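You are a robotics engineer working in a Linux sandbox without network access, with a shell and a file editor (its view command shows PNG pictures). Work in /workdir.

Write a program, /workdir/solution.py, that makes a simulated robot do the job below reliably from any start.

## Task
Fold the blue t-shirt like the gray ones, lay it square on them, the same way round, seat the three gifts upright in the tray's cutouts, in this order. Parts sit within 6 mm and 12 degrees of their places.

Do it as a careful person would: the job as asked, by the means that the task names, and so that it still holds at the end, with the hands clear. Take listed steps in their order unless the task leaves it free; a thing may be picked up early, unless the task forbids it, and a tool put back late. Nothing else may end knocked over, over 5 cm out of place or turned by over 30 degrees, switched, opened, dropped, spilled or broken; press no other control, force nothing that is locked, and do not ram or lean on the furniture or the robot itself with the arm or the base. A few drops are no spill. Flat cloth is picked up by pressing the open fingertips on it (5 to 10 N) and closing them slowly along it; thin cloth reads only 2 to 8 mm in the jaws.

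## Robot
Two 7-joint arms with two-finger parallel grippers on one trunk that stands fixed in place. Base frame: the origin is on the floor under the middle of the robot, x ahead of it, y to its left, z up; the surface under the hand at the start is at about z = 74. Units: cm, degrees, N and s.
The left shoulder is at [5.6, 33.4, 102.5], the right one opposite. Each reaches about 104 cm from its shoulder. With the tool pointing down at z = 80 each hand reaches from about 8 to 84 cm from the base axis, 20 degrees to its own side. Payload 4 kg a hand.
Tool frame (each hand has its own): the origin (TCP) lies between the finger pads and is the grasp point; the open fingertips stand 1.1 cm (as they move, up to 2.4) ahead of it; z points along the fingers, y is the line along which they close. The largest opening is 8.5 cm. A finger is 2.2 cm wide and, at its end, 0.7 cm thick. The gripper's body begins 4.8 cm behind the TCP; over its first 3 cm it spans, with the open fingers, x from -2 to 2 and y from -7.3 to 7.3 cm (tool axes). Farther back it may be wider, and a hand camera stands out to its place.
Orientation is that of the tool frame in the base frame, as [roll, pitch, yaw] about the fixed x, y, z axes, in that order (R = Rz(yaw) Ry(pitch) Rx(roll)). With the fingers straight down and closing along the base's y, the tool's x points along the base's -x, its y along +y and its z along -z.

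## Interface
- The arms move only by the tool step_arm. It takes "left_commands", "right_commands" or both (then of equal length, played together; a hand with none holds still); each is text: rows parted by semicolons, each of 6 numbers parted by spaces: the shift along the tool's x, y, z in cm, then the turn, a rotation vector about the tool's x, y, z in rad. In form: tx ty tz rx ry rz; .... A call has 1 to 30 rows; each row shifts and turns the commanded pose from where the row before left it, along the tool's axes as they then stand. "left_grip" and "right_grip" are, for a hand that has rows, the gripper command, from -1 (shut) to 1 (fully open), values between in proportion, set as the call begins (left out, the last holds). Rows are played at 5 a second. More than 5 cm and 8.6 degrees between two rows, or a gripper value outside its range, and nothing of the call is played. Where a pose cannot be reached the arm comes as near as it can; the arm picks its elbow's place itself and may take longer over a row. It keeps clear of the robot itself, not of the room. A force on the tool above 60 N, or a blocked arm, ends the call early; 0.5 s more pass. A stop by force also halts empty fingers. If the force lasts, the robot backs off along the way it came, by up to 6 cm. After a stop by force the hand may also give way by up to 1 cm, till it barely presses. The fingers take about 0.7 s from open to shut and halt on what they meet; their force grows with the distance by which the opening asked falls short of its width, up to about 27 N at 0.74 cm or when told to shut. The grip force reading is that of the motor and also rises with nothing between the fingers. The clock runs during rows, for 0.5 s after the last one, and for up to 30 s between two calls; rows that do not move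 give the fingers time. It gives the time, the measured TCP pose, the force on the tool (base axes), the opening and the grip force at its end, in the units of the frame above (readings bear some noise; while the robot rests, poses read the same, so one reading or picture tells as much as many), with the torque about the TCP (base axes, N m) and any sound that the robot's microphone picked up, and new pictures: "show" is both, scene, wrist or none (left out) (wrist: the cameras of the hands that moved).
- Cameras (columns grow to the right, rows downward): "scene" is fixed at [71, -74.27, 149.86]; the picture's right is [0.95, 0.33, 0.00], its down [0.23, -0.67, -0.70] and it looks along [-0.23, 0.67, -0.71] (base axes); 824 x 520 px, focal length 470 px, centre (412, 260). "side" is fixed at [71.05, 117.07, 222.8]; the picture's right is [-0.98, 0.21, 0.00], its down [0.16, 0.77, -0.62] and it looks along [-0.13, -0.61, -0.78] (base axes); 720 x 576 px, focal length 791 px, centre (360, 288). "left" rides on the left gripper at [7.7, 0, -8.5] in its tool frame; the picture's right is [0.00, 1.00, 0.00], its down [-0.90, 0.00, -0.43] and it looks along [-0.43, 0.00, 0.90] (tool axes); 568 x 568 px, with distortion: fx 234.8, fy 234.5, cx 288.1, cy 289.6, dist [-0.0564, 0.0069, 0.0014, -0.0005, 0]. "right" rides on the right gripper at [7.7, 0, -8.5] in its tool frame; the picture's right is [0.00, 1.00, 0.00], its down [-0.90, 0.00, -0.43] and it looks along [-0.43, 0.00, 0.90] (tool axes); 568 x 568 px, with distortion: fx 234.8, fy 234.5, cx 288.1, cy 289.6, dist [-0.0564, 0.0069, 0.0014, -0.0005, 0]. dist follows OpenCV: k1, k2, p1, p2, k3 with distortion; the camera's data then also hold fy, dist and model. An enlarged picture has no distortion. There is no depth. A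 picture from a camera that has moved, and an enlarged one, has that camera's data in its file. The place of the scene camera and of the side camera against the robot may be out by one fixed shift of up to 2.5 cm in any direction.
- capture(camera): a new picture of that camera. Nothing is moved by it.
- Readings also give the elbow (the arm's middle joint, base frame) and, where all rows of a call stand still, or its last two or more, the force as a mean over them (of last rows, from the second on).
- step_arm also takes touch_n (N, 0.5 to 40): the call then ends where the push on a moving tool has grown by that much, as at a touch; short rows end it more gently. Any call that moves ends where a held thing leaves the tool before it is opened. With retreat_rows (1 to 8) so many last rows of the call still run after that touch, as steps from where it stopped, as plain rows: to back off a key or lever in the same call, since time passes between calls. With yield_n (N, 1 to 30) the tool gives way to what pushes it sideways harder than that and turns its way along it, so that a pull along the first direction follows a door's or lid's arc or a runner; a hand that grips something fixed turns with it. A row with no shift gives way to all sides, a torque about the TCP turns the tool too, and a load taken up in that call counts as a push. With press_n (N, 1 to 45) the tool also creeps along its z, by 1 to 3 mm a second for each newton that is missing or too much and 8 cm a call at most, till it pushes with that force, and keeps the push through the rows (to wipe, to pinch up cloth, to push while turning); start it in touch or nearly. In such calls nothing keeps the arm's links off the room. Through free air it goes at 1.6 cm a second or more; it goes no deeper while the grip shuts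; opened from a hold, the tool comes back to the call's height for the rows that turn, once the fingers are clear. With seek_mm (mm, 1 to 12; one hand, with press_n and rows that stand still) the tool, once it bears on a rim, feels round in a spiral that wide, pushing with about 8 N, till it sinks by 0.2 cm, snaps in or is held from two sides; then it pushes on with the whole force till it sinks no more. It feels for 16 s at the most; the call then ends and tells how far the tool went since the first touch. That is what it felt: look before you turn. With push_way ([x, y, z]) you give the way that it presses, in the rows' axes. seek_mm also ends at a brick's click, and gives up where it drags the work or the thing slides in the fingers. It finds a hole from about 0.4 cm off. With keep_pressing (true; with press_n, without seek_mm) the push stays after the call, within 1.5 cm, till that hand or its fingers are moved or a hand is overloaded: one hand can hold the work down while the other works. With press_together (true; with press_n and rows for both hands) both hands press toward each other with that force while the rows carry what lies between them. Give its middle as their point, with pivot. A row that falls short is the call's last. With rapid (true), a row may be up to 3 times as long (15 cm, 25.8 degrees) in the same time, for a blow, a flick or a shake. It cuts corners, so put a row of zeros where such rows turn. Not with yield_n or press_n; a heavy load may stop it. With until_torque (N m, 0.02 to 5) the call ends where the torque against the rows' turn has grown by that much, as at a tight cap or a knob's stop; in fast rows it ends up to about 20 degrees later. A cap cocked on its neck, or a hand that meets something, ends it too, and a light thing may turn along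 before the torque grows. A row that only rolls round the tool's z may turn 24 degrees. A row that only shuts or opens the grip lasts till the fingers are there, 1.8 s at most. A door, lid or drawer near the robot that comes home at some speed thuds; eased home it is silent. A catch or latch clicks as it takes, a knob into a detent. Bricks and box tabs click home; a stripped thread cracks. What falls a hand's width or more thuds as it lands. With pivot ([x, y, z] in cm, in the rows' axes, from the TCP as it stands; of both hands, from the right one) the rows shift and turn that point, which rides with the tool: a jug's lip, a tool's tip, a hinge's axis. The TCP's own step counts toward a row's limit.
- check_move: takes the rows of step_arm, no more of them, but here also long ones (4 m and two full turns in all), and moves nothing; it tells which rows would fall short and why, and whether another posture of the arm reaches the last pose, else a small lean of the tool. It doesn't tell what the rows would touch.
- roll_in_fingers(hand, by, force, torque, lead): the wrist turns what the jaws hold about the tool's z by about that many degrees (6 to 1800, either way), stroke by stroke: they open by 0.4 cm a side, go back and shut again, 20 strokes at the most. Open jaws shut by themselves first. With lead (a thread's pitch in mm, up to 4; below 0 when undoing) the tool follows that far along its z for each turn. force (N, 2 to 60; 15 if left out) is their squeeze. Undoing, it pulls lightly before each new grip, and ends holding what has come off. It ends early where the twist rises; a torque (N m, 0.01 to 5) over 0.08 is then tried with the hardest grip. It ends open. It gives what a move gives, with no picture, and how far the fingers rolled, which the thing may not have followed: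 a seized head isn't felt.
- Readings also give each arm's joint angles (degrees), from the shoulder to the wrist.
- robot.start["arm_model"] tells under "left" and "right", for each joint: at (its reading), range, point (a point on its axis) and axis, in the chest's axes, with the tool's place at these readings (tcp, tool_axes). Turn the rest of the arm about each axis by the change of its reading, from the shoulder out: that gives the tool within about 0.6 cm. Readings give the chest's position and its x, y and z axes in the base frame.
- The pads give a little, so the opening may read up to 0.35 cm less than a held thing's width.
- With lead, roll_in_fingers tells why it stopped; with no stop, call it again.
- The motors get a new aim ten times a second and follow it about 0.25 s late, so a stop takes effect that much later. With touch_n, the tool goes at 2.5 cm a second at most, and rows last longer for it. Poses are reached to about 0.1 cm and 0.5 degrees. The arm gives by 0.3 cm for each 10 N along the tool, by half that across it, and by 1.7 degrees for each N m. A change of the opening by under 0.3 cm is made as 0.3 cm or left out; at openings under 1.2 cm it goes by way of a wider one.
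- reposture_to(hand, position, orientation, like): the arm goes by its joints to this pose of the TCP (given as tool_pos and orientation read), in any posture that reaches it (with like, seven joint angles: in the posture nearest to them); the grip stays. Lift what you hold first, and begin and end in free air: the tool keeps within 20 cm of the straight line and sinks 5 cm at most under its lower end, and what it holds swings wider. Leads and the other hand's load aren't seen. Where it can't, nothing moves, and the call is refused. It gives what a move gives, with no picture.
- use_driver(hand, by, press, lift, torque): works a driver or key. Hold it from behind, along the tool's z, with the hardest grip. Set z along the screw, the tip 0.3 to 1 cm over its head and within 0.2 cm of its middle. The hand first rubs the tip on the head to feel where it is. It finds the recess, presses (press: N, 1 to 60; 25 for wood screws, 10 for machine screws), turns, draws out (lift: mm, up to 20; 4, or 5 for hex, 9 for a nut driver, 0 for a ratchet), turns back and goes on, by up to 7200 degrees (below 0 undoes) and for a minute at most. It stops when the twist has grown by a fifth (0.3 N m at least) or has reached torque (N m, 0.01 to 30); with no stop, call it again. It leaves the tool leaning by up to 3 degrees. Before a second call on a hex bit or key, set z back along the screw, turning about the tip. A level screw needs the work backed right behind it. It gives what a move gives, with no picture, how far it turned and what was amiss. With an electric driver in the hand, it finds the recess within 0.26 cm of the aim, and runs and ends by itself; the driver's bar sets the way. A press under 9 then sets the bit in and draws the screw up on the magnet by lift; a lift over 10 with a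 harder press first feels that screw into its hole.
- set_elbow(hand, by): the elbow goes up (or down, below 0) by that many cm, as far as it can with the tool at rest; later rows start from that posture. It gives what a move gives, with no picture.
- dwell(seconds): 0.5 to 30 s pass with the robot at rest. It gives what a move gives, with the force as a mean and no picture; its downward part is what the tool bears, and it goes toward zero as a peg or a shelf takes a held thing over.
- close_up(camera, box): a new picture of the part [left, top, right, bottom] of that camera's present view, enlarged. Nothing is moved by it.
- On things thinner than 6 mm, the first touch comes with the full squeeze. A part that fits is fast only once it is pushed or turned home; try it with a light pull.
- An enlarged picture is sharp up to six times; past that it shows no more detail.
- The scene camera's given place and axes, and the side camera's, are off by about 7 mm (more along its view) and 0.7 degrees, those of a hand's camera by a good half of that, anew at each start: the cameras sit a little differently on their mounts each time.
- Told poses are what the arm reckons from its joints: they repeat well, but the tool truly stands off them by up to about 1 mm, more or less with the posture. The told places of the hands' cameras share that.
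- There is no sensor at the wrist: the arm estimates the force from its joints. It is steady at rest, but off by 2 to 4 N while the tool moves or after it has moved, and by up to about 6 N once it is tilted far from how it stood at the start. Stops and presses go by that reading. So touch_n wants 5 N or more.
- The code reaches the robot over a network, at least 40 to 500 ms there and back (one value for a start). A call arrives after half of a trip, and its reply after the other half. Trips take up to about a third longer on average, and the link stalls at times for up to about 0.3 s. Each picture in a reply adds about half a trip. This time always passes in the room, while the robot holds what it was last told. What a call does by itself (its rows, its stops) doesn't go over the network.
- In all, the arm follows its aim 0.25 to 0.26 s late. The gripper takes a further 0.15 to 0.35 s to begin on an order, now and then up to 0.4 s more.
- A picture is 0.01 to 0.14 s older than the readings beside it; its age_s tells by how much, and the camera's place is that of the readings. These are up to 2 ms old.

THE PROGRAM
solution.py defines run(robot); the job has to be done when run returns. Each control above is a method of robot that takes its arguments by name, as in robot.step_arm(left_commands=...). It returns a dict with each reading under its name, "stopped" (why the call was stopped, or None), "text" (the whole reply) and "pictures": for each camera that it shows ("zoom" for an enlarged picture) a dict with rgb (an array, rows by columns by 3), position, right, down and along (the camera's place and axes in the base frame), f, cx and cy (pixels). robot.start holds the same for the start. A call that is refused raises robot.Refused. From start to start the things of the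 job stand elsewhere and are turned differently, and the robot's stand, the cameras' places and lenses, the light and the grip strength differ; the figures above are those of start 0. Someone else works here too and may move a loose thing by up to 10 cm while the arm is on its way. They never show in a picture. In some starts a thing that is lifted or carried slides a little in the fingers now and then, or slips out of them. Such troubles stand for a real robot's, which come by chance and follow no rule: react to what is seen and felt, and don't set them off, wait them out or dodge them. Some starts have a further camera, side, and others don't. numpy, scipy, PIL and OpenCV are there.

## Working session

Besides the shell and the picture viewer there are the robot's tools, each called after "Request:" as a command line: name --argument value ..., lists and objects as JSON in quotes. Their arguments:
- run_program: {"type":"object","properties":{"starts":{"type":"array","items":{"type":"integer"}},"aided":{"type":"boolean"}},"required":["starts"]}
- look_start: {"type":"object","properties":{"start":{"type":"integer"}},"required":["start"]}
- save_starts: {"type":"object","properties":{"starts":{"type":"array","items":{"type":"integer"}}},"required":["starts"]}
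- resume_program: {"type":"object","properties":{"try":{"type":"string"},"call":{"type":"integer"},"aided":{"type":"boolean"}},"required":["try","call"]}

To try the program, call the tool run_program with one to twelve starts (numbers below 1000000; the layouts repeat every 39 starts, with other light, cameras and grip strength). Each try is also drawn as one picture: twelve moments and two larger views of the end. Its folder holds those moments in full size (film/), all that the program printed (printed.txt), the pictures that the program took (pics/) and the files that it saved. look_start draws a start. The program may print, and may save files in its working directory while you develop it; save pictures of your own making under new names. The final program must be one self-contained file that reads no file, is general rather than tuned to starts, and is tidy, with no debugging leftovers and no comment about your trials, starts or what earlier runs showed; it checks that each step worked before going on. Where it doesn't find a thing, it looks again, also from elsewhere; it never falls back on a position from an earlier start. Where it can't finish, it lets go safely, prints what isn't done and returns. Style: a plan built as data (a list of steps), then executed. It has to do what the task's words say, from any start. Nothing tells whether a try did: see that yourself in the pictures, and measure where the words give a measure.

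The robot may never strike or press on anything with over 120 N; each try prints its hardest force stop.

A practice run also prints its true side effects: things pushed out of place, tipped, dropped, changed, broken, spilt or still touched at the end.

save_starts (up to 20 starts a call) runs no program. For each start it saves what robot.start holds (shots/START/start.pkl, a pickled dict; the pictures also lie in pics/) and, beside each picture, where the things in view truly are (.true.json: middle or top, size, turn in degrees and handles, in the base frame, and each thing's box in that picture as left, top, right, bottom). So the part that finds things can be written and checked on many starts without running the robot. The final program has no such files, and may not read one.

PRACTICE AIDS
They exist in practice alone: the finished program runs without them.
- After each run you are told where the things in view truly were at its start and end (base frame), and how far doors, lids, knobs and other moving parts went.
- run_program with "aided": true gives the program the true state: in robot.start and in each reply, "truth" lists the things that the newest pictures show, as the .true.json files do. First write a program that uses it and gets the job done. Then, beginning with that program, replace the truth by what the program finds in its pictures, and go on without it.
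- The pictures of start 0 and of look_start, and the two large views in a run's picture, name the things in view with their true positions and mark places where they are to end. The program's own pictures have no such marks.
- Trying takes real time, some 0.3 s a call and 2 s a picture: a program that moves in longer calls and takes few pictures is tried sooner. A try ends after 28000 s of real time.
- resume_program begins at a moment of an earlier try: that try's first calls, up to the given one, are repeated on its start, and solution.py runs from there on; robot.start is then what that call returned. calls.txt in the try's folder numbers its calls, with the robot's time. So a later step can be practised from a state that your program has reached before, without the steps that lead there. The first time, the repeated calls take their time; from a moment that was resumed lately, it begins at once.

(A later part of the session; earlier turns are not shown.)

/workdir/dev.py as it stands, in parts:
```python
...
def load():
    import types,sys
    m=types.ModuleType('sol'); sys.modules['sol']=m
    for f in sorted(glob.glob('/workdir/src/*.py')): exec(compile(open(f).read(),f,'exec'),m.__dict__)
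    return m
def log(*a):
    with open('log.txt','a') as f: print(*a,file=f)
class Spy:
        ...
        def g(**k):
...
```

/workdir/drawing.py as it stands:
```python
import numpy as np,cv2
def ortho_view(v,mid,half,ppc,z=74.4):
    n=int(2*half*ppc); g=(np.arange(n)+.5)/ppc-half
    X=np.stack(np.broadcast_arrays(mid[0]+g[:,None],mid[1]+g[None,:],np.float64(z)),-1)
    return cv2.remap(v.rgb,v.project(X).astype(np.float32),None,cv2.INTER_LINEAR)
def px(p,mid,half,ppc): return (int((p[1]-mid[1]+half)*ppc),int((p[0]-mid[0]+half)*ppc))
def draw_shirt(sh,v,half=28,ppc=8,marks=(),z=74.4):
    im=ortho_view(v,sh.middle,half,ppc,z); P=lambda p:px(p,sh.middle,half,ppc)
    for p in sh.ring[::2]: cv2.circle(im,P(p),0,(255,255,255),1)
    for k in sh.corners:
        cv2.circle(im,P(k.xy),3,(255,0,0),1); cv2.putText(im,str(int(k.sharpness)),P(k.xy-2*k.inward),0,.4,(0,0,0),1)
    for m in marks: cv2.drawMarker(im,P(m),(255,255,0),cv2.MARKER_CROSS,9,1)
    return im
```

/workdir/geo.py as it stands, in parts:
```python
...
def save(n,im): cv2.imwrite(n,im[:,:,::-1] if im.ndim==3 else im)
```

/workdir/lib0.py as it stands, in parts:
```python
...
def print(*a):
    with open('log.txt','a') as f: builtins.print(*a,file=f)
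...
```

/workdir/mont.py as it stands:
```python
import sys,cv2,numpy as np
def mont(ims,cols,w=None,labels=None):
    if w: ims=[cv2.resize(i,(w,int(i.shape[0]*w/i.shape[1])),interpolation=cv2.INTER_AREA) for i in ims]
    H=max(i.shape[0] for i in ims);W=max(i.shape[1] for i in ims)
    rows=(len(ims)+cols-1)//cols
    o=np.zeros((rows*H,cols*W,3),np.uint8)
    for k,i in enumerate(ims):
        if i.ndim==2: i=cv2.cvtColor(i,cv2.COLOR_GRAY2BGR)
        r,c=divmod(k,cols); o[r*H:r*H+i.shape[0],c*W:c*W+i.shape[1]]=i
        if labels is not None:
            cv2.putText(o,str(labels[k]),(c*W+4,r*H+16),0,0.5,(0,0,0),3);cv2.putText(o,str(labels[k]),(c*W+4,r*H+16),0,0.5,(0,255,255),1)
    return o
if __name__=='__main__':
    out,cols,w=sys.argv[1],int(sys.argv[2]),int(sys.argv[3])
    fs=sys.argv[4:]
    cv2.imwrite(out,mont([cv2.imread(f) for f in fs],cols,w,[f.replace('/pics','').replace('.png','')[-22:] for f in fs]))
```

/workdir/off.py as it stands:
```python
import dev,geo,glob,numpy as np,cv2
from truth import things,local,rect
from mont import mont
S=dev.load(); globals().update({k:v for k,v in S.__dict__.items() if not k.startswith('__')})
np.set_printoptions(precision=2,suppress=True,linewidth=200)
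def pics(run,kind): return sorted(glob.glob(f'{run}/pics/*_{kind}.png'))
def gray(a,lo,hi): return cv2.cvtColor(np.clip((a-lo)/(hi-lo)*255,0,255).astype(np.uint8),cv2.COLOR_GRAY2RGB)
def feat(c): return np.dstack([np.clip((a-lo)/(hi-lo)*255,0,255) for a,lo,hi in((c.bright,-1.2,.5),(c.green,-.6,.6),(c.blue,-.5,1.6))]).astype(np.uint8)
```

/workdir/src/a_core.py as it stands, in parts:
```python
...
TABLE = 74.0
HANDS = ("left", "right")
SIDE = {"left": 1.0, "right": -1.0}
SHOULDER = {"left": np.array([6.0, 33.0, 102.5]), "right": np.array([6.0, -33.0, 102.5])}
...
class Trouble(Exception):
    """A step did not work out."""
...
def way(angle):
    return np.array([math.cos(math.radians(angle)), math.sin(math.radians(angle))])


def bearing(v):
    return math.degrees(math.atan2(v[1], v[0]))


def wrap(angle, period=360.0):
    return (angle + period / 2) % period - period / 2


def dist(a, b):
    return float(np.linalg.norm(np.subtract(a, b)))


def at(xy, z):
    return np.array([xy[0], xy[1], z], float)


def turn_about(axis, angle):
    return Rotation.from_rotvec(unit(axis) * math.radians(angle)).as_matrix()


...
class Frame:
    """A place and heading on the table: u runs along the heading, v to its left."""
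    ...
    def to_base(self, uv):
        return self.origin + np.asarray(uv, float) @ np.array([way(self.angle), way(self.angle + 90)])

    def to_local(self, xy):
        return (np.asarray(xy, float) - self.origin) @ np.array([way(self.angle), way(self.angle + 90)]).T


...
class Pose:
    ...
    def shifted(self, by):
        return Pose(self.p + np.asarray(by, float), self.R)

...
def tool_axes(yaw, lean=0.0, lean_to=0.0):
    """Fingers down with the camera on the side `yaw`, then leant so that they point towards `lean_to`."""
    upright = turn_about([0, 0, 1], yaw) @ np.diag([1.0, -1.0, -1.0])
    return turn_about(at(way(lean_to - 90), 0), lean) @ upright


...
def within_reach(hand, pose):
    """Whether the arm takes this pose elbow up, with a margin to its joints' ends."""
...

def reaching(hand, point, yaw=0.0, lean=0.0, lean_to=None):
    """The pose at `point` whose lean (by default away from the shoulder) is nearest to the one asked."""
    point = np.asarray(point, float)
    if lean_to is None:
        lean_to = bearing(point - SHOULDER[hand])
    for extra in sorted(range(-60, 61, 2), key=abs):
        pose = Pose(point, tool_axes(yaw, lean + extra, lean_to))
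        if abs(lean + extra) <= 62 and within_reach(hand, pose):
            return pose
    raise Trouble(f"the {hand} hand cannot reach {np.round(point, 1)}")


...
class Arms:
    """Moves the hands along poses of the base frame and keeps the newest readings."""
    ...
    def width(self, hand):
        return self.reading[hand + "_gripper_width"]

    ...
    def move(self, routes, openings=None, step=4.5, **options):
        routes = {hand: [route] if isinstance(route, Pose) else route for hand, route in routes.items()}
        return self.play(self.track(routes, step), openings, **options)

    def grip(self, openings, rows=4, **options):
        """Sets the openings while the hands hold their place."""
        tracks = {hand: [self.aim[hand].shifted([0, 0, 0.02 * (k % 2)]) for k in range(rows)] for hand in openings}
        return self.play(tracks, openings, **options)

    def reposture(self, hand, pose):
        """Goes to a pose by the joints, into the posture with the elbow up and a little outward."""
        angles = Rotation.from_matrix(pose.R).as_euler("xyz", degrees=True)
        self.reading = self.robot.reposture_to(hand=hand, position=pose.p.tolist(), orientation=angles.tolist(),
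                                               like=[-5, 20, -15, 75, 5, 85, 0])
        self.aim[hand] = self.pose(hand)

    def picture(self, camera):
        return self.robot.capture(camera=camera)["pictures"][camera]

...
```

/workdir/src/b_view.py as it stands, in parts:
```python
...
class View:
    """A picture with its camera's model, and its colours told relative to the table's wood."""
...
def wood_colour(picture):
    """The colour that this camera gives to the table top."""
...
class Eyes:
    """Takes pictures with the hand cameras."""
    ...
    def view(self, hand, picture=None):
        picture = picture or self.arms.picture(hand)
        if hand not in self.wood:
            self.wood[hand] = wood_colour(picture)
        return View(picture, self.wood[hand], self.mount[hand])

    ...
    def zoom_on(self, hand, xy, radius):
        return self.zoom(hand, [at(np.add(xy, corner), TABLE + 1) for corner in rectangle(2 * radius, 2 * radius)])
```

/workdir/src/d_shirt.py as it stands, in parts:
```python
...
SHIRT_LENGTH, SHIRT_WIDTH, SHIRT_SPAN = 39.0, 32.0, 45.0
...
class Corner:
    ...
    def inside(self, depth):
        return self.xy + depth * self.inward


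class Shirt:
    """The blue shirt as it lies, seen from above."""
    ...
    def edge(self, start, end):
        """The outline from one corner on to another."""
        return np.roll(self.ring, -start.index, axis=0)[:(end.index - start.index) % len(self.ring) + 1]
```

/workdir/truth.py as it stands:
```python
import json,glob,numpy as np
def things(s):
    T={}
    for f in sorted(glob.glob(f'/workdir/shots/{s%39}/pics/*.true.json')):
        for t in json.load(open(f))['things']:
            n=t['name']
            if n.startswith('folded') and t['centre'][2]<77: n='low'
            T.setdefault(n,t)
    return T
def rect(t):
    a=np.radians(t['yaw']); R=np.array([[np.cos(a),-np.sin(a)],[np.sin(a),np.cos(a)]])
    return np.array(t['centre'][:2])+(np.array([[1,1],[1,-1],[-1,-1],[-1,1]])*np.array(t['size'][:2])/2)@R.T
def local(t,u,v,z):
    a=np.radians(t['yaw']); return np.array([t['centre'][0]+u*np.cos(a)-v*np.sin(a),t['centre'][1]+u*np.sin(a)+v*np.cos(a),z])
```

View /workdir/v/a.png

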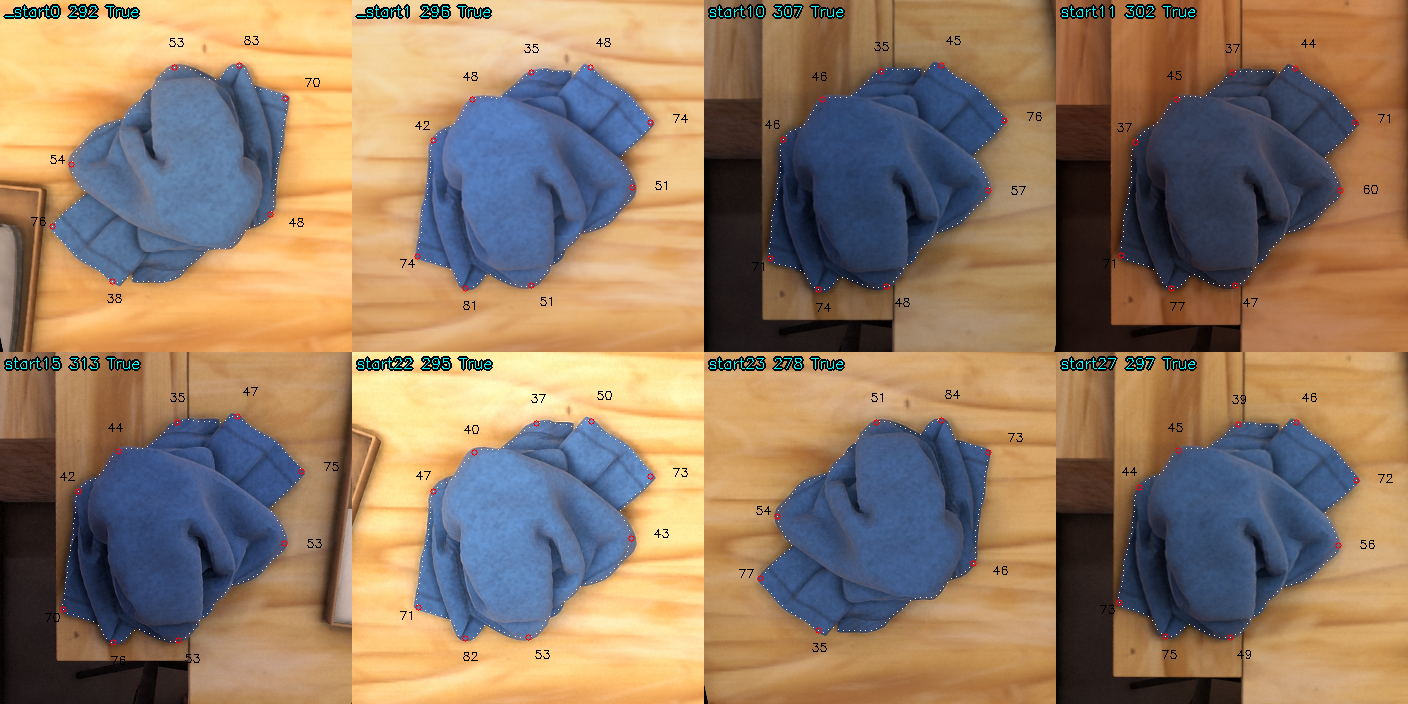

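```bash
cd /workdir && python3 - <<'EOF'
import re
s=open('src/a_core.py').read()
s=s.replace('''def reaching(hand, point, yaw=0.0, lean=0.0, lean_to=None):
    """The pose at `point` whose lean (by default away from the shoulder) is nearest to the one asked."""
    point = np.asarray(point, float)
    if lean_to is None:
        lean_to = bearing(point - SHOULDER[hand])
    for extra in sorted(range(-60, 61, 2), key=abs):
        pose = Pose(point, tool_axes(yaw, lean + extra, lean_to))
        if abs(lean + extra) <= 62 and within_reach(hand, pose):
            return pose
    raise Trouble(f"the {hand} hand cannot reach {np.round(point, 1)}")
''','''def reaching(hand, point, yaw=0.0, lean=0.0, lean_to=0.0, ahead=0.0):
    """The pose that has `point` so far ahead of the TCP, leant outward by as much more as the reach needs."""
    point = np.asarray(point, float)
    outward = at(way(bearing(point - SHOULDER[hand]) - 90), 0)
    for extra in range(0, 72, 2):
        axes = turn_about(outward, extra) @ tool_axes(yaw, lean, lean_to)
        pose = Pose(point - ahead * axes[:, 2], axes)
        if within_reach(hand, pose):
            return pose
    raise Trouble(f"the {hand} hand cannot reach {np.round(point, 1)}")
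''')
open('src/a_core.py','w').write(s)
EOF
cat >> src/d_shirt.py <<'EOF'

    def hems(self):
        """Pairs of square corners with a straight edge of the hem's length between them, best first."""
        found = []
        for a in self.corners:
            for b in self.corners:
                length = dist(a.xy, b.xy)
                if min(a.sharpness, b.sharpness) < 50 or abs(length - SHIRT_WIDTH) > 4.5:
                    continue
                frame = Frame((a.xy + b.xy) / 2, bearing(b.xy - a.xy) + 90)
                bow = np.abs(frame.to_local(self.edge(a, b))[:, 0]).max()
                if bow < 2.5:
                    found.append((bow + 0.4 * abs(length - SHIRT_WIDTH), a, b, frame))
        return [entry[1:] for entry in sorted(found, key=lambda entry: entry[0])]
EOF
cat > src/e_cloth.py <<'EOF'
# ---------------------------------------------------------------- handling cloth

PINCH_AHEAD = 2.4           # pinched cloth sits this far ahead of the TCP
PINCH_OPENING = 3.0


def pinching(hand, xy, z, yaw):
    """The pose with both fingertips at height z beside xy, turned from `yaw` only as far as the reach needs."""
    outward = bearing(xy - SHOULDER[hand][:2])
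    for swing in range(0, 91, 10):
        turned = yaw + float(np.clip(wrap(outward - yaw), -swing, swing))
        for lean in range(0, 46, 3):
            axes = tool_axes(turned, lean, turned)
            pose = Pose(at(xy, z + 1.1 * math.sin(math.radians(lean))) - PINCH_AHEAD * axes[:, 2], axes)
            if within_reach(hand, pose) and lean <= 15 + swing:
                return pose, turned
    raise Trouble(f"the {hand} hand cannot reach the cloth at {np.round(xy, 1)}")


class Cloth:
    """Pinches cloth, carries it by its pinched points and lets it go."""

    def __init__(self, arms):
        self.arms = arms
        self.yaw = {hand: 0.0 for hand in HANDS}

    def tip(self, hand):
        pose = self.arms.aim[hand]
        return pose.p + PINCH_AHEAD * pose.R[:, 2]

    def holds(self, hand):
        return self.arms.width(hand) > 0.12

    def pinch(self, spots, z=TABLE + 0.1, opening=PINCH_OPENING, clearance=12.0):
        """Takes the cloth at spots[hand] = (place, yaw)."""
        poses = {}
        for hand, (xy, yaw) in spots.items():
            poses[hand], self.yaw[hand] = pinching(hand, xy, z, yaw)
        self.arms.move({hand: [pose.shifted([0, 0, clearance]), pose.shifted([0, 0, 2])]
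                        for hand, pose in poses.items()}, {hand: opening for hand in spots})
        self.arms.move(poses, step=1.0)
        self.arms.grip({hand: 0.0 for hand in spots})

    def carry(self, paths, step=3.5, **options):
        """Moves the pinched points along paths[hand]: a list of points, or of (point, yaw, lean, lean_to)."""
        routes = {}
        for hand, path in paths.items():
            routes[hand] = []
            for leg in path:
                point, *turn = leg if isinstance(leg, tuple) else (leg,)
                if turn:
                    self.yaw[hand] = turn[0]
                routes[hand].append(reaching(hand, point, self.yaw[hand], *turn[1:], ahead=PINCH_AHEAD))
        return self.arms.move(routes, step=step, **options)

    def release(self, hands, opening=4.0, rise=8.0):
        self.arms.grip({hand: opening for hand in hands})
        self.arms.move({hand: self.arms.aim[hand].shifted([0, 0, rise]) for hand in hands}, step=3.0)
EOF
cat > exp.py <<'EOF'
import dev,time,os,numpy as np,geo
from dev import log
S=dev.load(); globals().update({k:v for k,v in S.__dict__.items() if not k.startswith('__')})
from drawing import draw_shirt
N=[0]
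def look(arms,eyes,xy,tag,hand=None,marks=()):
    hand=hand or ('left' if xy[1]>0 else 'right'); other='left' if hand=='right' else 'right'
    arms.move({hand:reaching(hand,[xy[0]-6,xy[1],116]),other:reaching(other,[42,xy[1]+38*SIDE[other],110])},{h:8.5 for h in HANDS})
    v=eyes.zoom_on(hand,xy,30); sh=Shirt([v]); N[0]+=1
    geo.save(f'look{N[0]:02d}_{tag}.png',draw_shirt(sh,v,28,8,marks))
    t=arms.robot.truth['blue t-shirt']
    log('LOOK',tag,f'area {sh.area:.0f}',[(k.xy.round(1).tolist(),int(k.sharpness)) for k in sh.corners],'\n  TRUTH',{k:t.get(k) for k in('centre','size','yaw','top_z','lies_open')})
    return sh
def pair(mid,half,z,ang=0):
    return {h:at(np.array(mid)+SIDE[h]*half*way(ang+90),z) for h in HANDS}
def zipp(*ps): return {h:[p[h] for p in ps] for h in HANDS}
def run(robot):
    k=int(os.getcwd().split('start')[1])//39%6
    log('variant',k,'wall',time.time()%10000)
    arms=Arms(robot); eyes=Eyes(arms); cl=Cloth(arms); T=robot.truth
    for h in sorted(HANDS,key=lambda h:-abs(arms.pose(h).p[1])): arms.reposture(h,reaching(h,[48,30*SIDE[h],117]))
    sh=Shirt([eyes.view(h) for h in HANDS]); yc=4.5
    sh=look(arms,eyes,sh.middle,'heap')
    cs=[c for c in sh.corners if c.sharpness>62]
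    a,b=max(((a,b) for a in cs for b in cs),key=lambda p:dist(p[0].xy,p[1].xy))
    if a.xy[1]<b.xy[1]: a,b=b,a
    cl.pinch({h:(c.inside(1.8),wrap(bearing(c.inward),180)) for h,c in(('left',a),('right',b))},clearance=14)
    half=dist(cl.tip('left'),cl.tip('right'))/2
    cl.carry({h:[at(cl.tip(h),95),(pair([40,yc],half,114)[h],0.0)] for h in HANDS},step=4.5)
    cl.carry(zipp(pair([40,yc],26,114)),step=0.5,touch_n=(6,8,6,8,7,7)[k],show='scene')
    half=dist(cl.tip('left'),cl.tip('right'))/2; log('stretched',2*half); half-=1
    cl.carry(zipp(pair([36,yc],half,108),pair([52,yc],half,90),pair([72,yc],half,77)))
    cl.release(HANDS)
    sh=look(arms,eyes,[54,yc],'cuffs')
    a,b,f=sh.hems()[0]
    if a.xy[1]<b.xy[1]: a,b=b,a
    yaw=(0,0,0,90,90,90)[k]
    cl.pinch({h:(c.inside(1.8),yaw*SIDE[h]) for h,c in(('left',a),('right',b))})
    half=dist(cl.tip('left'),cl.tip('right'))/2; log('half',half); half=14.8
    cl.carry(zipp(pair([46,yc],half,100),pair([36,yc],half,117),pair([28,yc],half,116)),step=4.5,show='scene')
    cl.carry(zipp(pair([48,yc],half,94),pair([66,yc],half,79),pair([71.5,yc],half,75.3)))
    cl.release(HANDS)
    sh=look(arms,eyes,[54,yc],'flat')
    a,b,f=sh.hems()[0]
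    loc=f.to_local(sh.ring); L=loc[:,0].max()
    top=loc[loc[:,0]>L-2.5]; mid=(top[:,1].max()+top[:,1].min())/2
    f=Frame(f.origin,f.angle+np.degrees(mid/L)); loc=f.to_local(sh.ring)
    log('frame',f,'L',L,'mid',mid,'span',loc[:,1].min(),loc[:,1].max())
    W=9.0
    def flap(spots,height,lean=0):
        # spots: hand -> local point
        cl.pinch({h:(f.to_base(p),wrap(f.angle,180)+(yaws if 1 else 0)*SIDE[h]) for h,p in spots.items()})
        paths={}
        for h,p in spots.items():
            s=np.sign(p[1]); r=abs(p[1])-W
            paths[h]=[(at(f.to_base([p[0],s*(W+r*np.cos(t)-0.4*t/np.pi)]),74.6+height*r*np.sin(t)+1.0*t/np.pi),cl.yaw[h],lean*t/np.pi,f.angle-90*s) for t in np.linspace(0,np.pi,7)[1:]]
        cl.carry(paths,step=2.5); cl.release(list(spots),opening=3.0)
    def points(s):
        side=loc[s*loc[:,1]>0]; tip=side[np.argmax(s*side[:,1])]
        low=side[(side[:,0]>1.5)&(side[:,0]<3.5)]; hem=np.array([2.0,s*(np.abs(low[:,1]).max()-1.0)])
        return tip-[0,s*1.4],hem
    yaws=90 if k==3 else 0
    # v>0 is the robot's right when the collar is near
    if k==4:
        (tr,hr),(tl,hl)=points(1),points(-1)
        flap({'right':tr,'left':hl},0.7); look(arms,eyes,[54,yc],'side1')
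        flap({'right':hr,'left':tl},0.7)
    else:
        height=(0.8,0.5,0.8,0.7,0,0.6)[k]; lean=(0,0,30,0,0,20)[k]
        t,h_=points(1); flap({'left':t,'right':h_},height,lean); look(arms,eyes,[54,yc],'side1')
        t,h_=points(-1); flap({'right':t,'left':h_},height,lean)
    sh=look(arms,eyes,[54,yc],'side2')
    loc=f.to_local(sh.ring); L=loc[:,0].max(); fold=L-22.5
    spots={}
    for h in HANDS:
        v=-SIDE[h]*7.0; near=loc[np.abs(loc[:,1]-v)<0.6]; spots[h]=np.array([near[:,0].max()-1.3,v])
    cl.pinch({h:(f.to_base(p),wrap(f.angle,180)+(90*SIDE[h] if k%2==0 else 0)) for h,p in spots.items()},z=74.2)
    height=(0.6,0.6,0.35,0.35,0.85,0.5)[k]
    cl.carry({h:[at(f.to_base([fold+(p[0]-fold)*np.cos(t),p[1]]),74.8+height*(p[0]-fold)*np.sin(t)+0.8*t/np.pi) for t in np.linspace(0,np.pi,9)[1:]] for h,p in spots.items()},step=3.0)
    cl.release(HANDS,opening=3.0)
    sh=look(arms,eyes,[60,yc],'cross'); arms.picture('scene')
    loc=f.to_local(sh.ring); U=np.percentile(loc[:,0],92); vm=(np.percentile(loc[:,1],8)+np.percentile(loc[:,1],92))/2; L=U-loc[:,0].min()
    log('bundle',L,np.ptp(loc[:,1]))
    pile=T['folded gray t-shirt']; g=Frame(np.array(pile['centre'][:2]),T['gift tray']['yaw']+91); log('pile',g,pile)
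    inset=(0.8,1.5,0.8,2.0,1.2,0.5)[k]
    cl.pinch({h:(f.to_base([U-inset,vm-SIDE[h]*6.5]),wrap(f.angle,180)+(90*SIDE[h] if k!=3 else 0)) for h in HANDS},z=74.5,opening=(4,5,3,4,4,3)[k])
    y0={h:cl.yaw[h] for h in HANDS}; turn=wrap(g.angle-f.angle-180); R=L-inset
    def both(fr,u,v,z,dy): return {h:(at(fr.to_base([u,v+SIDE[h]*6.5]),z),y0[h]+dy) for h in HANDS}
    fb=Frame(f.to_base([U-inset,vm]),f.angle+180)
    cl.carry(zipp(both(fb,4,0,84,0),both(fb,12,0,96,0),both(fb,14,0,80+R+2,0),both(g,13,0,80+R+1,turn)),show='scene')
    e=-11.45+inset
    cl.carry(zipp(both(g,e+R-1,0,78.6+R-1,turn),both(g,e+R/2-1,0,78.6+R/2+1,turn),both(g,e+2,0,83,turn),both(g,e,0,80,turn)),step=2.5,show='scene')
    cl.release(HANDS,opening=4.5)
    look(arms,eyes,g.origin,'piled'); arms.picture('scene')
    log('wall',time.time()%10000)
EOF
python3 - <<'EOF'
import sys; sys.path.insert(0,'/workdir')
from off import *
for r in ('006_start24','006_start13','007_start24'):
    Z=geo.load(pics('/workdir/runs/'+r,'zoom')[0]); W=geo.load(pics('/workdir/runs/'+r,'left')[-1])
    sh=Shirt([View(Z,wood_colour(W))]); print(r,sh.area,[(a.xy,b.xy,f.angle) for a,b,f in sh.hems()])
print(things(24))
EOF
```

```text
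006_start24 781.3125 [(array([ 58.32, -11.81]), array([61.18, 20.19]), 174.8870329451221), (array([61.18, 20.19]), array([33.52, 25.93]), 258.27562061709375)]
006_start13 865.75 []
007_start24 1248.0625 [(array([ 76.3 , -10.75]), array([76.28, 20.69]), 180.03941580259192)]
{'blue t-shirt': {'name': 'blue t-shirt', 'centre': [52.3, 5.9, 77.2], 'corners': [[42.2, 11.0, 74.4], [57.1, -5.8, 74.8], [62.1, 1.5, 74.2], [45.2, 15.9, 74.4]], 'top_z': 85.1, 'own_corners': [[44.4, 5.5, 74.1], [51.6, 6.4, 74.1], [57.2, -3.9, 74.1], [46.8, 13.6, 74.1]], 'lies_open': 0.21, 'neck': [60.7, 3.7, 74.5], 'box': [22, 170, 153, 305]}, 'gift tray': {'name': 'gift tray', 'centre': [55.9, -38.8, 74.9], 'size': [24.0, 35.0, 1.8], 'yaw': -89.0, 'tilt': 0, 'foot_top_z': [74.0, 75.8]}, 'soap tin': {'name': 'soap tin', 'centre': [52.5, 48.5, 76.5], 'size': [5.2, 5.2, 2.6], 'yaw': 167.0, 'tilt': 0, 'foot_top_z': [75.2, 77.8], 'box': [351, 227, 392, 265]}, 'coin purse': {'name': 'coin purse', 'centre': [49.8, 40.7, 76.3], 'size': [4.6, 6.6, 2.2], 'yaw': 4.0, 'tilt': 0, 'foot_top_z': [75.2, 77.4], 'box': [294, 207, 342, 244]}, 'suede brush': {'name': 'suede brush', 'centre': [60.9, 41.8, 76.5], 'size': [3.0, 7.0, 2.7], 'yaw': -77.0, 'tilt': 0, 'foot_top_z': [75.2, 77.9], 'box': [309, 274, 334, 319]}, 'gift board': {'name': 'gift board', 'centre': [58.6, 39.7, 74.6], 'size': [19.0, 19.0, 1.2], 'yaw': -91.0, 'tilt': 0, 'foot_top_z': [74.0, 75.2], 'box': [246, 217, 376, 329]}, 'folded gray t-shirt': {'name': 'folded gray t-shirt', 'centre': [50.5, -38.9, 77.5], 'size': [18.9, 22.9, 2.1], 'yaw': -89.0, 'tilt': 0, 'foot_top_z': [76.5, 78.6]}, 'low': {'name': 'folded gray t-shirt', 'centre': [51.2, -38.9, 75.4], 'size': [18.9, 22.9, 2.1], 'yaw': -90.0, 'tilt': 0, 'foot_top_z': [74.2, 76.6]}}
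```

Request:
run_program --starts '[24,63,102,141,180,219]' --aided true

```text
start 24: the program ran to its end; ended at 171 s after 60 calls; force stops 0; side effects: none; picture: runs/009_start24/film.png
truly, at the start (base frame, cm): blue t-shirt middle [52.3, 5.9, 77.2], its own corners (two of the hem, then the upper outer ends) [[44.4, 5.5, 74.1], [51.6, 6.4, 74.1], [57.2, -3.9, 74.1], [46.8, 13.6, 74.1]], the middle of its top edge [60.7, 3.7, 74.5], 21% lying open; gift tray middle [55.9, -38.8, 74.9], turned -89.0 degrees; soap tin middle [52.5, 48.5, 76.5], turned 167.0 degrees; coin purse middle [49.8, 40.7, 76.3], turned 4.0 degrees; suede brush middle [60.9, 41.8, 76.5], turned -77.0 degrees; gift board middle [58.6, 39.7, 74.6], turned -91.0 degrees; folded gray t-shirt middle [50.5, -38.9, 77.5], turned -89.0 degrees; folded gray t-shirt middle [51.2, -38.9, 75.4], turned -90.0 degrees
truly, at the end (base frame, cm): blue t-shirt middle [49.0, -36.9, 78.5], its own corners (two of the hem, then the upper outer ends) [[60.0, -28.4, 76.8], [56.1, -49.3, 75.9], [50.6, -51.3, 76.6], [51.1, -25.7, 75.6]], the middle of its top edge [58.1, -35.1, 78.8], 40% lying open; gift tray middle [55.9, -38.8, 74.9], turned -89.0 degrees; soap tin middle [52.5, 48.5, 76.5], turned 167.0 degrees; coin purse middle [49.8, 40.7, 76.3], turned 4.0 degrees; suede brush middle [60.9, 41.8, 76.5], turned -77.0 degrees; folded gray t-shirt middle [50.5, -38.9, 77.5], turned -89.0 degrees; folded gray t-shirt middle [51.2, -38.9, 75.4], turned -90.0 degrees

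start 63: the program ran to its end; ended at 184 s after 60 calls; force stops 0; side effects: none; picture: runs/009_start63/film.png
truly, at the start (base frame, cm): blue t-shirt middle [52.3, 5.9, 77.2], its own corners (two of the hem, then the upper outer ends) [[44.4, 5.5, 74.1], [51.6, 6.4, 74.1], [57.2, -3.9, 74.1], [46.8, 13.6, 74.1]], the middle of its top edge [60.7, 3.7, 74.5], 21% lying open; gift tray middle [55.9, -38.8, 74.9], turned -89.0 degrees; soap tin middle [52.5, 48.5, 76.5], turned 167.0 degrees; coin purse middle [49.8, 40.7, 76.3], turned 4.0 degrees; suede brush middle [60.9, 41.8, 76.5], turned -77.0 degrees; gift board middle [58.6, 39.7, 74.6], turned -91.0 degrees; folded gray t-shirt middle [50.5, -38.9, 77.5], turned -89.0 degrees
truly, at the end (base frame, cm): blue t-shirt middle [48.0, -39.2, 80.0], its own corners (two of the hem, then the upper outer ends) [[54.7, -35.8, 78.9], [53.7, -42.8, 78.9], [51.7, -38.6, 80.2], [54.2, -41.0, 79.2]], the middle of its top edge [59.9, -40.4, 78.7], 28% lying open; gift tray middle [55.9, -38.8, 74.9], turned -89.0 degrees; soap tin middle [52.5, 48.5, 76.5], turned 167.0 degrees; coin purse middle [49.8, 40.7, 76.3], turned 4.0 degrees; suede brush middle [60.9, 41.8, 76.5], turned -77.0 degrees; folded gray t-shirt middle [50.5, -38.9, 77.5], turned -89.0 degrees; folded gray t-shirt middle [51.2, -38.9, 75.4], turned -90.0 degrees

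start 102: the program ran to its end; ended at 198 s after 60 calls; force stops 0; side effects: none; picture: runs/009_start102/film.png
truly, at the start (base frame, cm): blue t-shirt middle [52.3, 5.9, 77.2], its own corners (two of the hem, then the upper outer ends) [[44.4, 5.5, 74.1], [51.6, 6.4, 74.1], [57.2, -3.9, 74.1], [46.8, 13.6, 74.1]], the middle of its top edge [60.7, 3.7, 74.5], 21% lying open; gift tray middle [55.9, -38.7, 74.9], turned -89.0 degrees; soap tin middle [52.5, 48.6, 76.5], turned 167.0 degrees; coin purse middle [49.8, 40.7, 76.3], turned 4.0 degrees; suede brush middle [60.9, 41.8, 76.5], turned -77.0 degrees; gift board middle [58.6, 39.8, 74.6], turned -91.0 degrees; folded gray t-shirt middle [50.5, -38.9, 77.5], turned -89.0 degrees; folded gray t-shirt middle [51.2, -38.8, 75.4], turned -90.0 degrees
truly, at the end (base frame, cm): blue t-shirt middle [47.9, -39.8, 79.9], its own corners (two of the hem, then the upper outer ends) [[59.1, -38.6, 79.2], [60.5, -42.4, 80.1], [48.6, -38.3, 80.5], [47.1, -44.0, 80.1]], the middle of its top edge [57.3, -39.4, 80.4], 26% lying open; gift tray middle [55.9, -38.8, 74.9], turned -89.0 degrees; soap tin middle [52.5, 48.6, 76.5], turned 167.0 degrees; coin purse middle [49.8, 40.7, 76.3], turned 4.0 degrees; suede brush middle [60.9, 41.8, 76.5], turned -77.0 degrees; folded gray t-shirt middle [50.5, -38.9, 77.5], turned -89.0 degrees; folded gray t-shirt middle [51.2, -38.8, 75.4], turned -90.0 degrees

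start 141: the program ran to its end; ended at 182 s after 60 calls; force stops 0; side effects: none; picture: runs/009_start141/film.png
truly, at the start (base frame, cm): blue t-shirt middle [52.3, 5.9, 77.2], its own corners (two of the hem, then the upper outer ends) [[44.4, 5.5, 74.1], [51.6, 6.4, 74.1], [57.2, -3.9, 74.1], [46.8, 13.6, 74.1]], the middle of its top edge [60.7, 3.7, 74.5], 21% lying open; gift tray middle [55.9, -38.8, 74.9], turned -89.0 degrees; soap tin middle [52.5, 48.5, 76.5], turned 167.0 degrees; coin purse middle [49.8, 40.7, 76.3], turned 4.0 degrees; suede brush middle [60.9, 41.8, 76.5], turned -77.0 degrees; gift board middle [58.6, 39.7, 74.6], turned -91.0 degrees
truly, at the end (base frame, cm): blue t-shirt middle [57.7, -43.6, 78.9], its own corners (two of the hem, then the upper outer ends) [[60.0, -47.8, 74.6], [41.4, -50.4, 74.8], [60.4, -51.7, 79.5], [66.0, -25.3, 75.1]], the middle of its top edge [65.3, -36.6, 76.0], 31% lying open; gift tray middle [55.9, -38.8, 74.9], turned -89.0 degrees; soap tin middle [52.5, 48.5, 76.5], turned 167.0 degrees; coin purse middle [49.8, 40.7, 76.3], turned 4.0 degrees; suede brush middle [60.9, 41.8, 76.5], turned -77.0 degrees; folded gray t-shirt middle [50.5, -38.9, 77.5], turned -89.0 degrees; folded gray t-shirt middle [51.2, -38.9, 75.4], turned -90.0 degrees

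start 180: the program ran to its end; ended at 186 s after 60 calls; force stops 0; side effects: none; picture: runs/009_start180/film.png
truly, at the start (base frame, cm): blue t-shirt middle [52.3, 5.9, 77.2], its own corners (two of the hem, then the upper outer ends) [[44.4, 5.5, 74.1], [51.6, 6.4, 74.1], [57.2, -3.9, 74.1], [46.8, 13.6, 74.1]], the middle of its top edge [60.7, 3.7, 74.5], 21% lying open; gift tray middle [55.9, -38.8, 74.9], turned -89.0 degrees; soap tin middle [52.5, 48.5, 76.5], turned 167.0 degrees; coin purse middle [49.8, 40.7, 76.3], turned 4.0 degrees; suede brush middle [60.9, 41.8, 76.5], turned -77.0 degrees; gift board middle [58.6, 39.7, 74.6], turned -91.0 degrees
truly, at the end (base frame, cm): blue t-shirt middle [59.7, -25.5, 77.7], its own corners (two of the hem, then the upper outer ends) [[66.7, -26.1, 75.6], [60.7, -25.1, 75.5], [64.5, -22.4, 77.6], [40.7, -33.5, 78.7]], the middle of its top edge [64.4, -33.3, 77.7], 29% lying open; gift tray middle [55.9, -38.8, 74.9], turned -89.0 degrees; soap tin middle [52.5, 48.5, 76.5], turned 167.0 degrees; coin purse middle [49.8, 40.7, 76.3], turned 4.0 degrees; suede brush middle [60.9, 41.8, 76.5], turned -77.0 degrees; folded gray t-shirt middle [50.5, -38.9, 77.5], turned -89.0 degrees; folded gray t-shirt middle [51.2, -38.9, 75.4], turned -90.0 degrees

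start 219: the program ran to its end; ended at 177 s after 60 calls; force stops 0; side effects: none; picture: runs/009_start219/film.png
truly, at the start (base frame, cm): blue t-shirt middle [52.3, 5.9, 77.2], its own corners (two of the hem, then the upper outer ends) [[44.4, 5.5, 74.1], [51.6, 6.4, 74.1], [57.2, -3.9, 74.1], [46.8, 13.6, 74.1]], the middle of its top edge [60.7, 3.7, 74.5], 21% lying open; gift tray middle [55.9, -38.8, 74.9], turned -89.0 degrees; soap tin middle [52.5, 48.5, 76.5], turned 167.0 degrees; coin purse middle [49.8, 40.7, 76.3], turned 4.0 degrees; suede brush middle [60.9, 41.8, 76.5], turned -77.0 degrees; gift board middle [58.6, 39.7, 74.6], turned -91.0 degrees; folded gray t-shirt middle [50.5, -38.9, 77.5], turned -89.0 degrees; folded gray t-shirt middle [51.2, -38.9, 75.4], turned -90.0 degrees
truly, at the end (base frame, cm): blue t-shirt middle [53.1, -42.9, 79.6], its own corners (two of the hem, then the upper outer ends) [[62.9, -39.4, 75.8], [56.8, -45.5, 79.0], [54.7, -46.3, 81.4], [66.0, -31.4, 76.8]], the middle of its top edge [59.1, -50.6, 76.5], 31% lying open; gift tray middle [55.9, -38.8, 74.9], turned -89.0 degrees; soap tin middle [52.5, 48.5, 76.5], turned 167.0 degrees; coin purse middle [49.8, 40.7, 76.3], turned 4.0 degrees; suede brush middle [60.9, 41.8, 76.5], turned -77.0 degrees; folded gray t-shirt middle [50.5, -38.9, 77.5], turned -89.0 degrees; folded gray t-shirt middle [51.2, -38.9, 75.4], turned -90.0 degrees
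```

```bash
cd /workdir && python3 - <<'EOF'
import glob,cv2
from mont import mont
for name,tags in (('a',('cuffs','flat','side1')),('b',('side2','cross','piled'))):
    ims=[];lab=[]
    for t in tags:
        for s in (24,63,102,141,180,219):
            f=glob.glob(f'runs/009_start{s}/look*_{t}.png')[0]; ims.append(cv2.imread(f)); lab.append(f'{s//39} {t}')
    cv2.imwrite(f'v/{name}.png',mont(ims,6,320,lab))
EOF
grep -h "wall\|stretched\|half\|frame\|bundle" runs/009_start{24,63,102,141,180,219}/log.txt | cut -c1-200
```

```text
variant 0 wall 4519.638679265976
stretched 43.94981342451865
half 13.663029542433463
frame Frame(origin=array([74.024553  ,  5.16912795]), angle=np.float64(181.18007410137102)) L 37.92413028759149 mid 0.6119019837898314 span -23.185796993295458 24.081135747503644
bundle 22.015348712714648 28.281628082745964
wall 5309.675310134888
variant 1 wall 4518.986013889313
stretched 43.38432933365145
half 14.246002827502423
frame Frame(origin=array([72.89053563,  5.0466152 ]), angle=np.float64(181.39929902376556)) L 39.30038791762652 mid 1.1957001389996345 span -24.051534381872838 22.535025057225507
bundle 20.2143544947593 18.168629219016722
wall 5477.862406492233
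variant 2 wall 4519.355883359909
stretched 42.385070404600626
half 13.699513143493744
frame Frame(origin=array([73.80045411,  3.78002105]), angle=np.float64(179.53827058089453)) L 37.49883309922775 mid -0.10714708716856158 span -23.73170000783892 22.689419575048568
bundle 18.06566634686778 17.077948078752417
wall 5591.620060682297
variant 3 wall 4519.259633302689
stretched 48.543290934798534
half 14.17081110651347
frame Frame(origin=array([73.56913289,  5.16994529]), angle=np.float64(181.44661316492187)) L 40.81213921528214 mid 0.6147199986111556 span -23.573834717595012 22.421583250081678
bundle 26.10861589063996 24.667972497133697
wall 5412.153760433197
variant 4 wall 4519.662675857544
stretched 43.38643000908965
half 13.94400275140007
frame Frame(origin=array([74.03635902,  4.29698795]), angle=np.float64(180.37647505461962)) L 40.56913715498909 mid 0.10277894036153601 span -23.36395465659764 23.839523735748166
bundle 27.315480961080084 26.482487281542646
wall 5323.060617685318
variant 5 wall 4519.544517040253
stretched 45.27986171589505
half 14.007858439533106
frame Frame(origin=array([73.3732183 ,  4.82056651]), angle=np.float64(181.9968027698219)) L 42.91856062772706 mid 0.8836174873318443 span -23.233678096312868 19.96777261024279
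bundle 21.73087765170466 17.0120316539923
wall 5462.6454157829285
```

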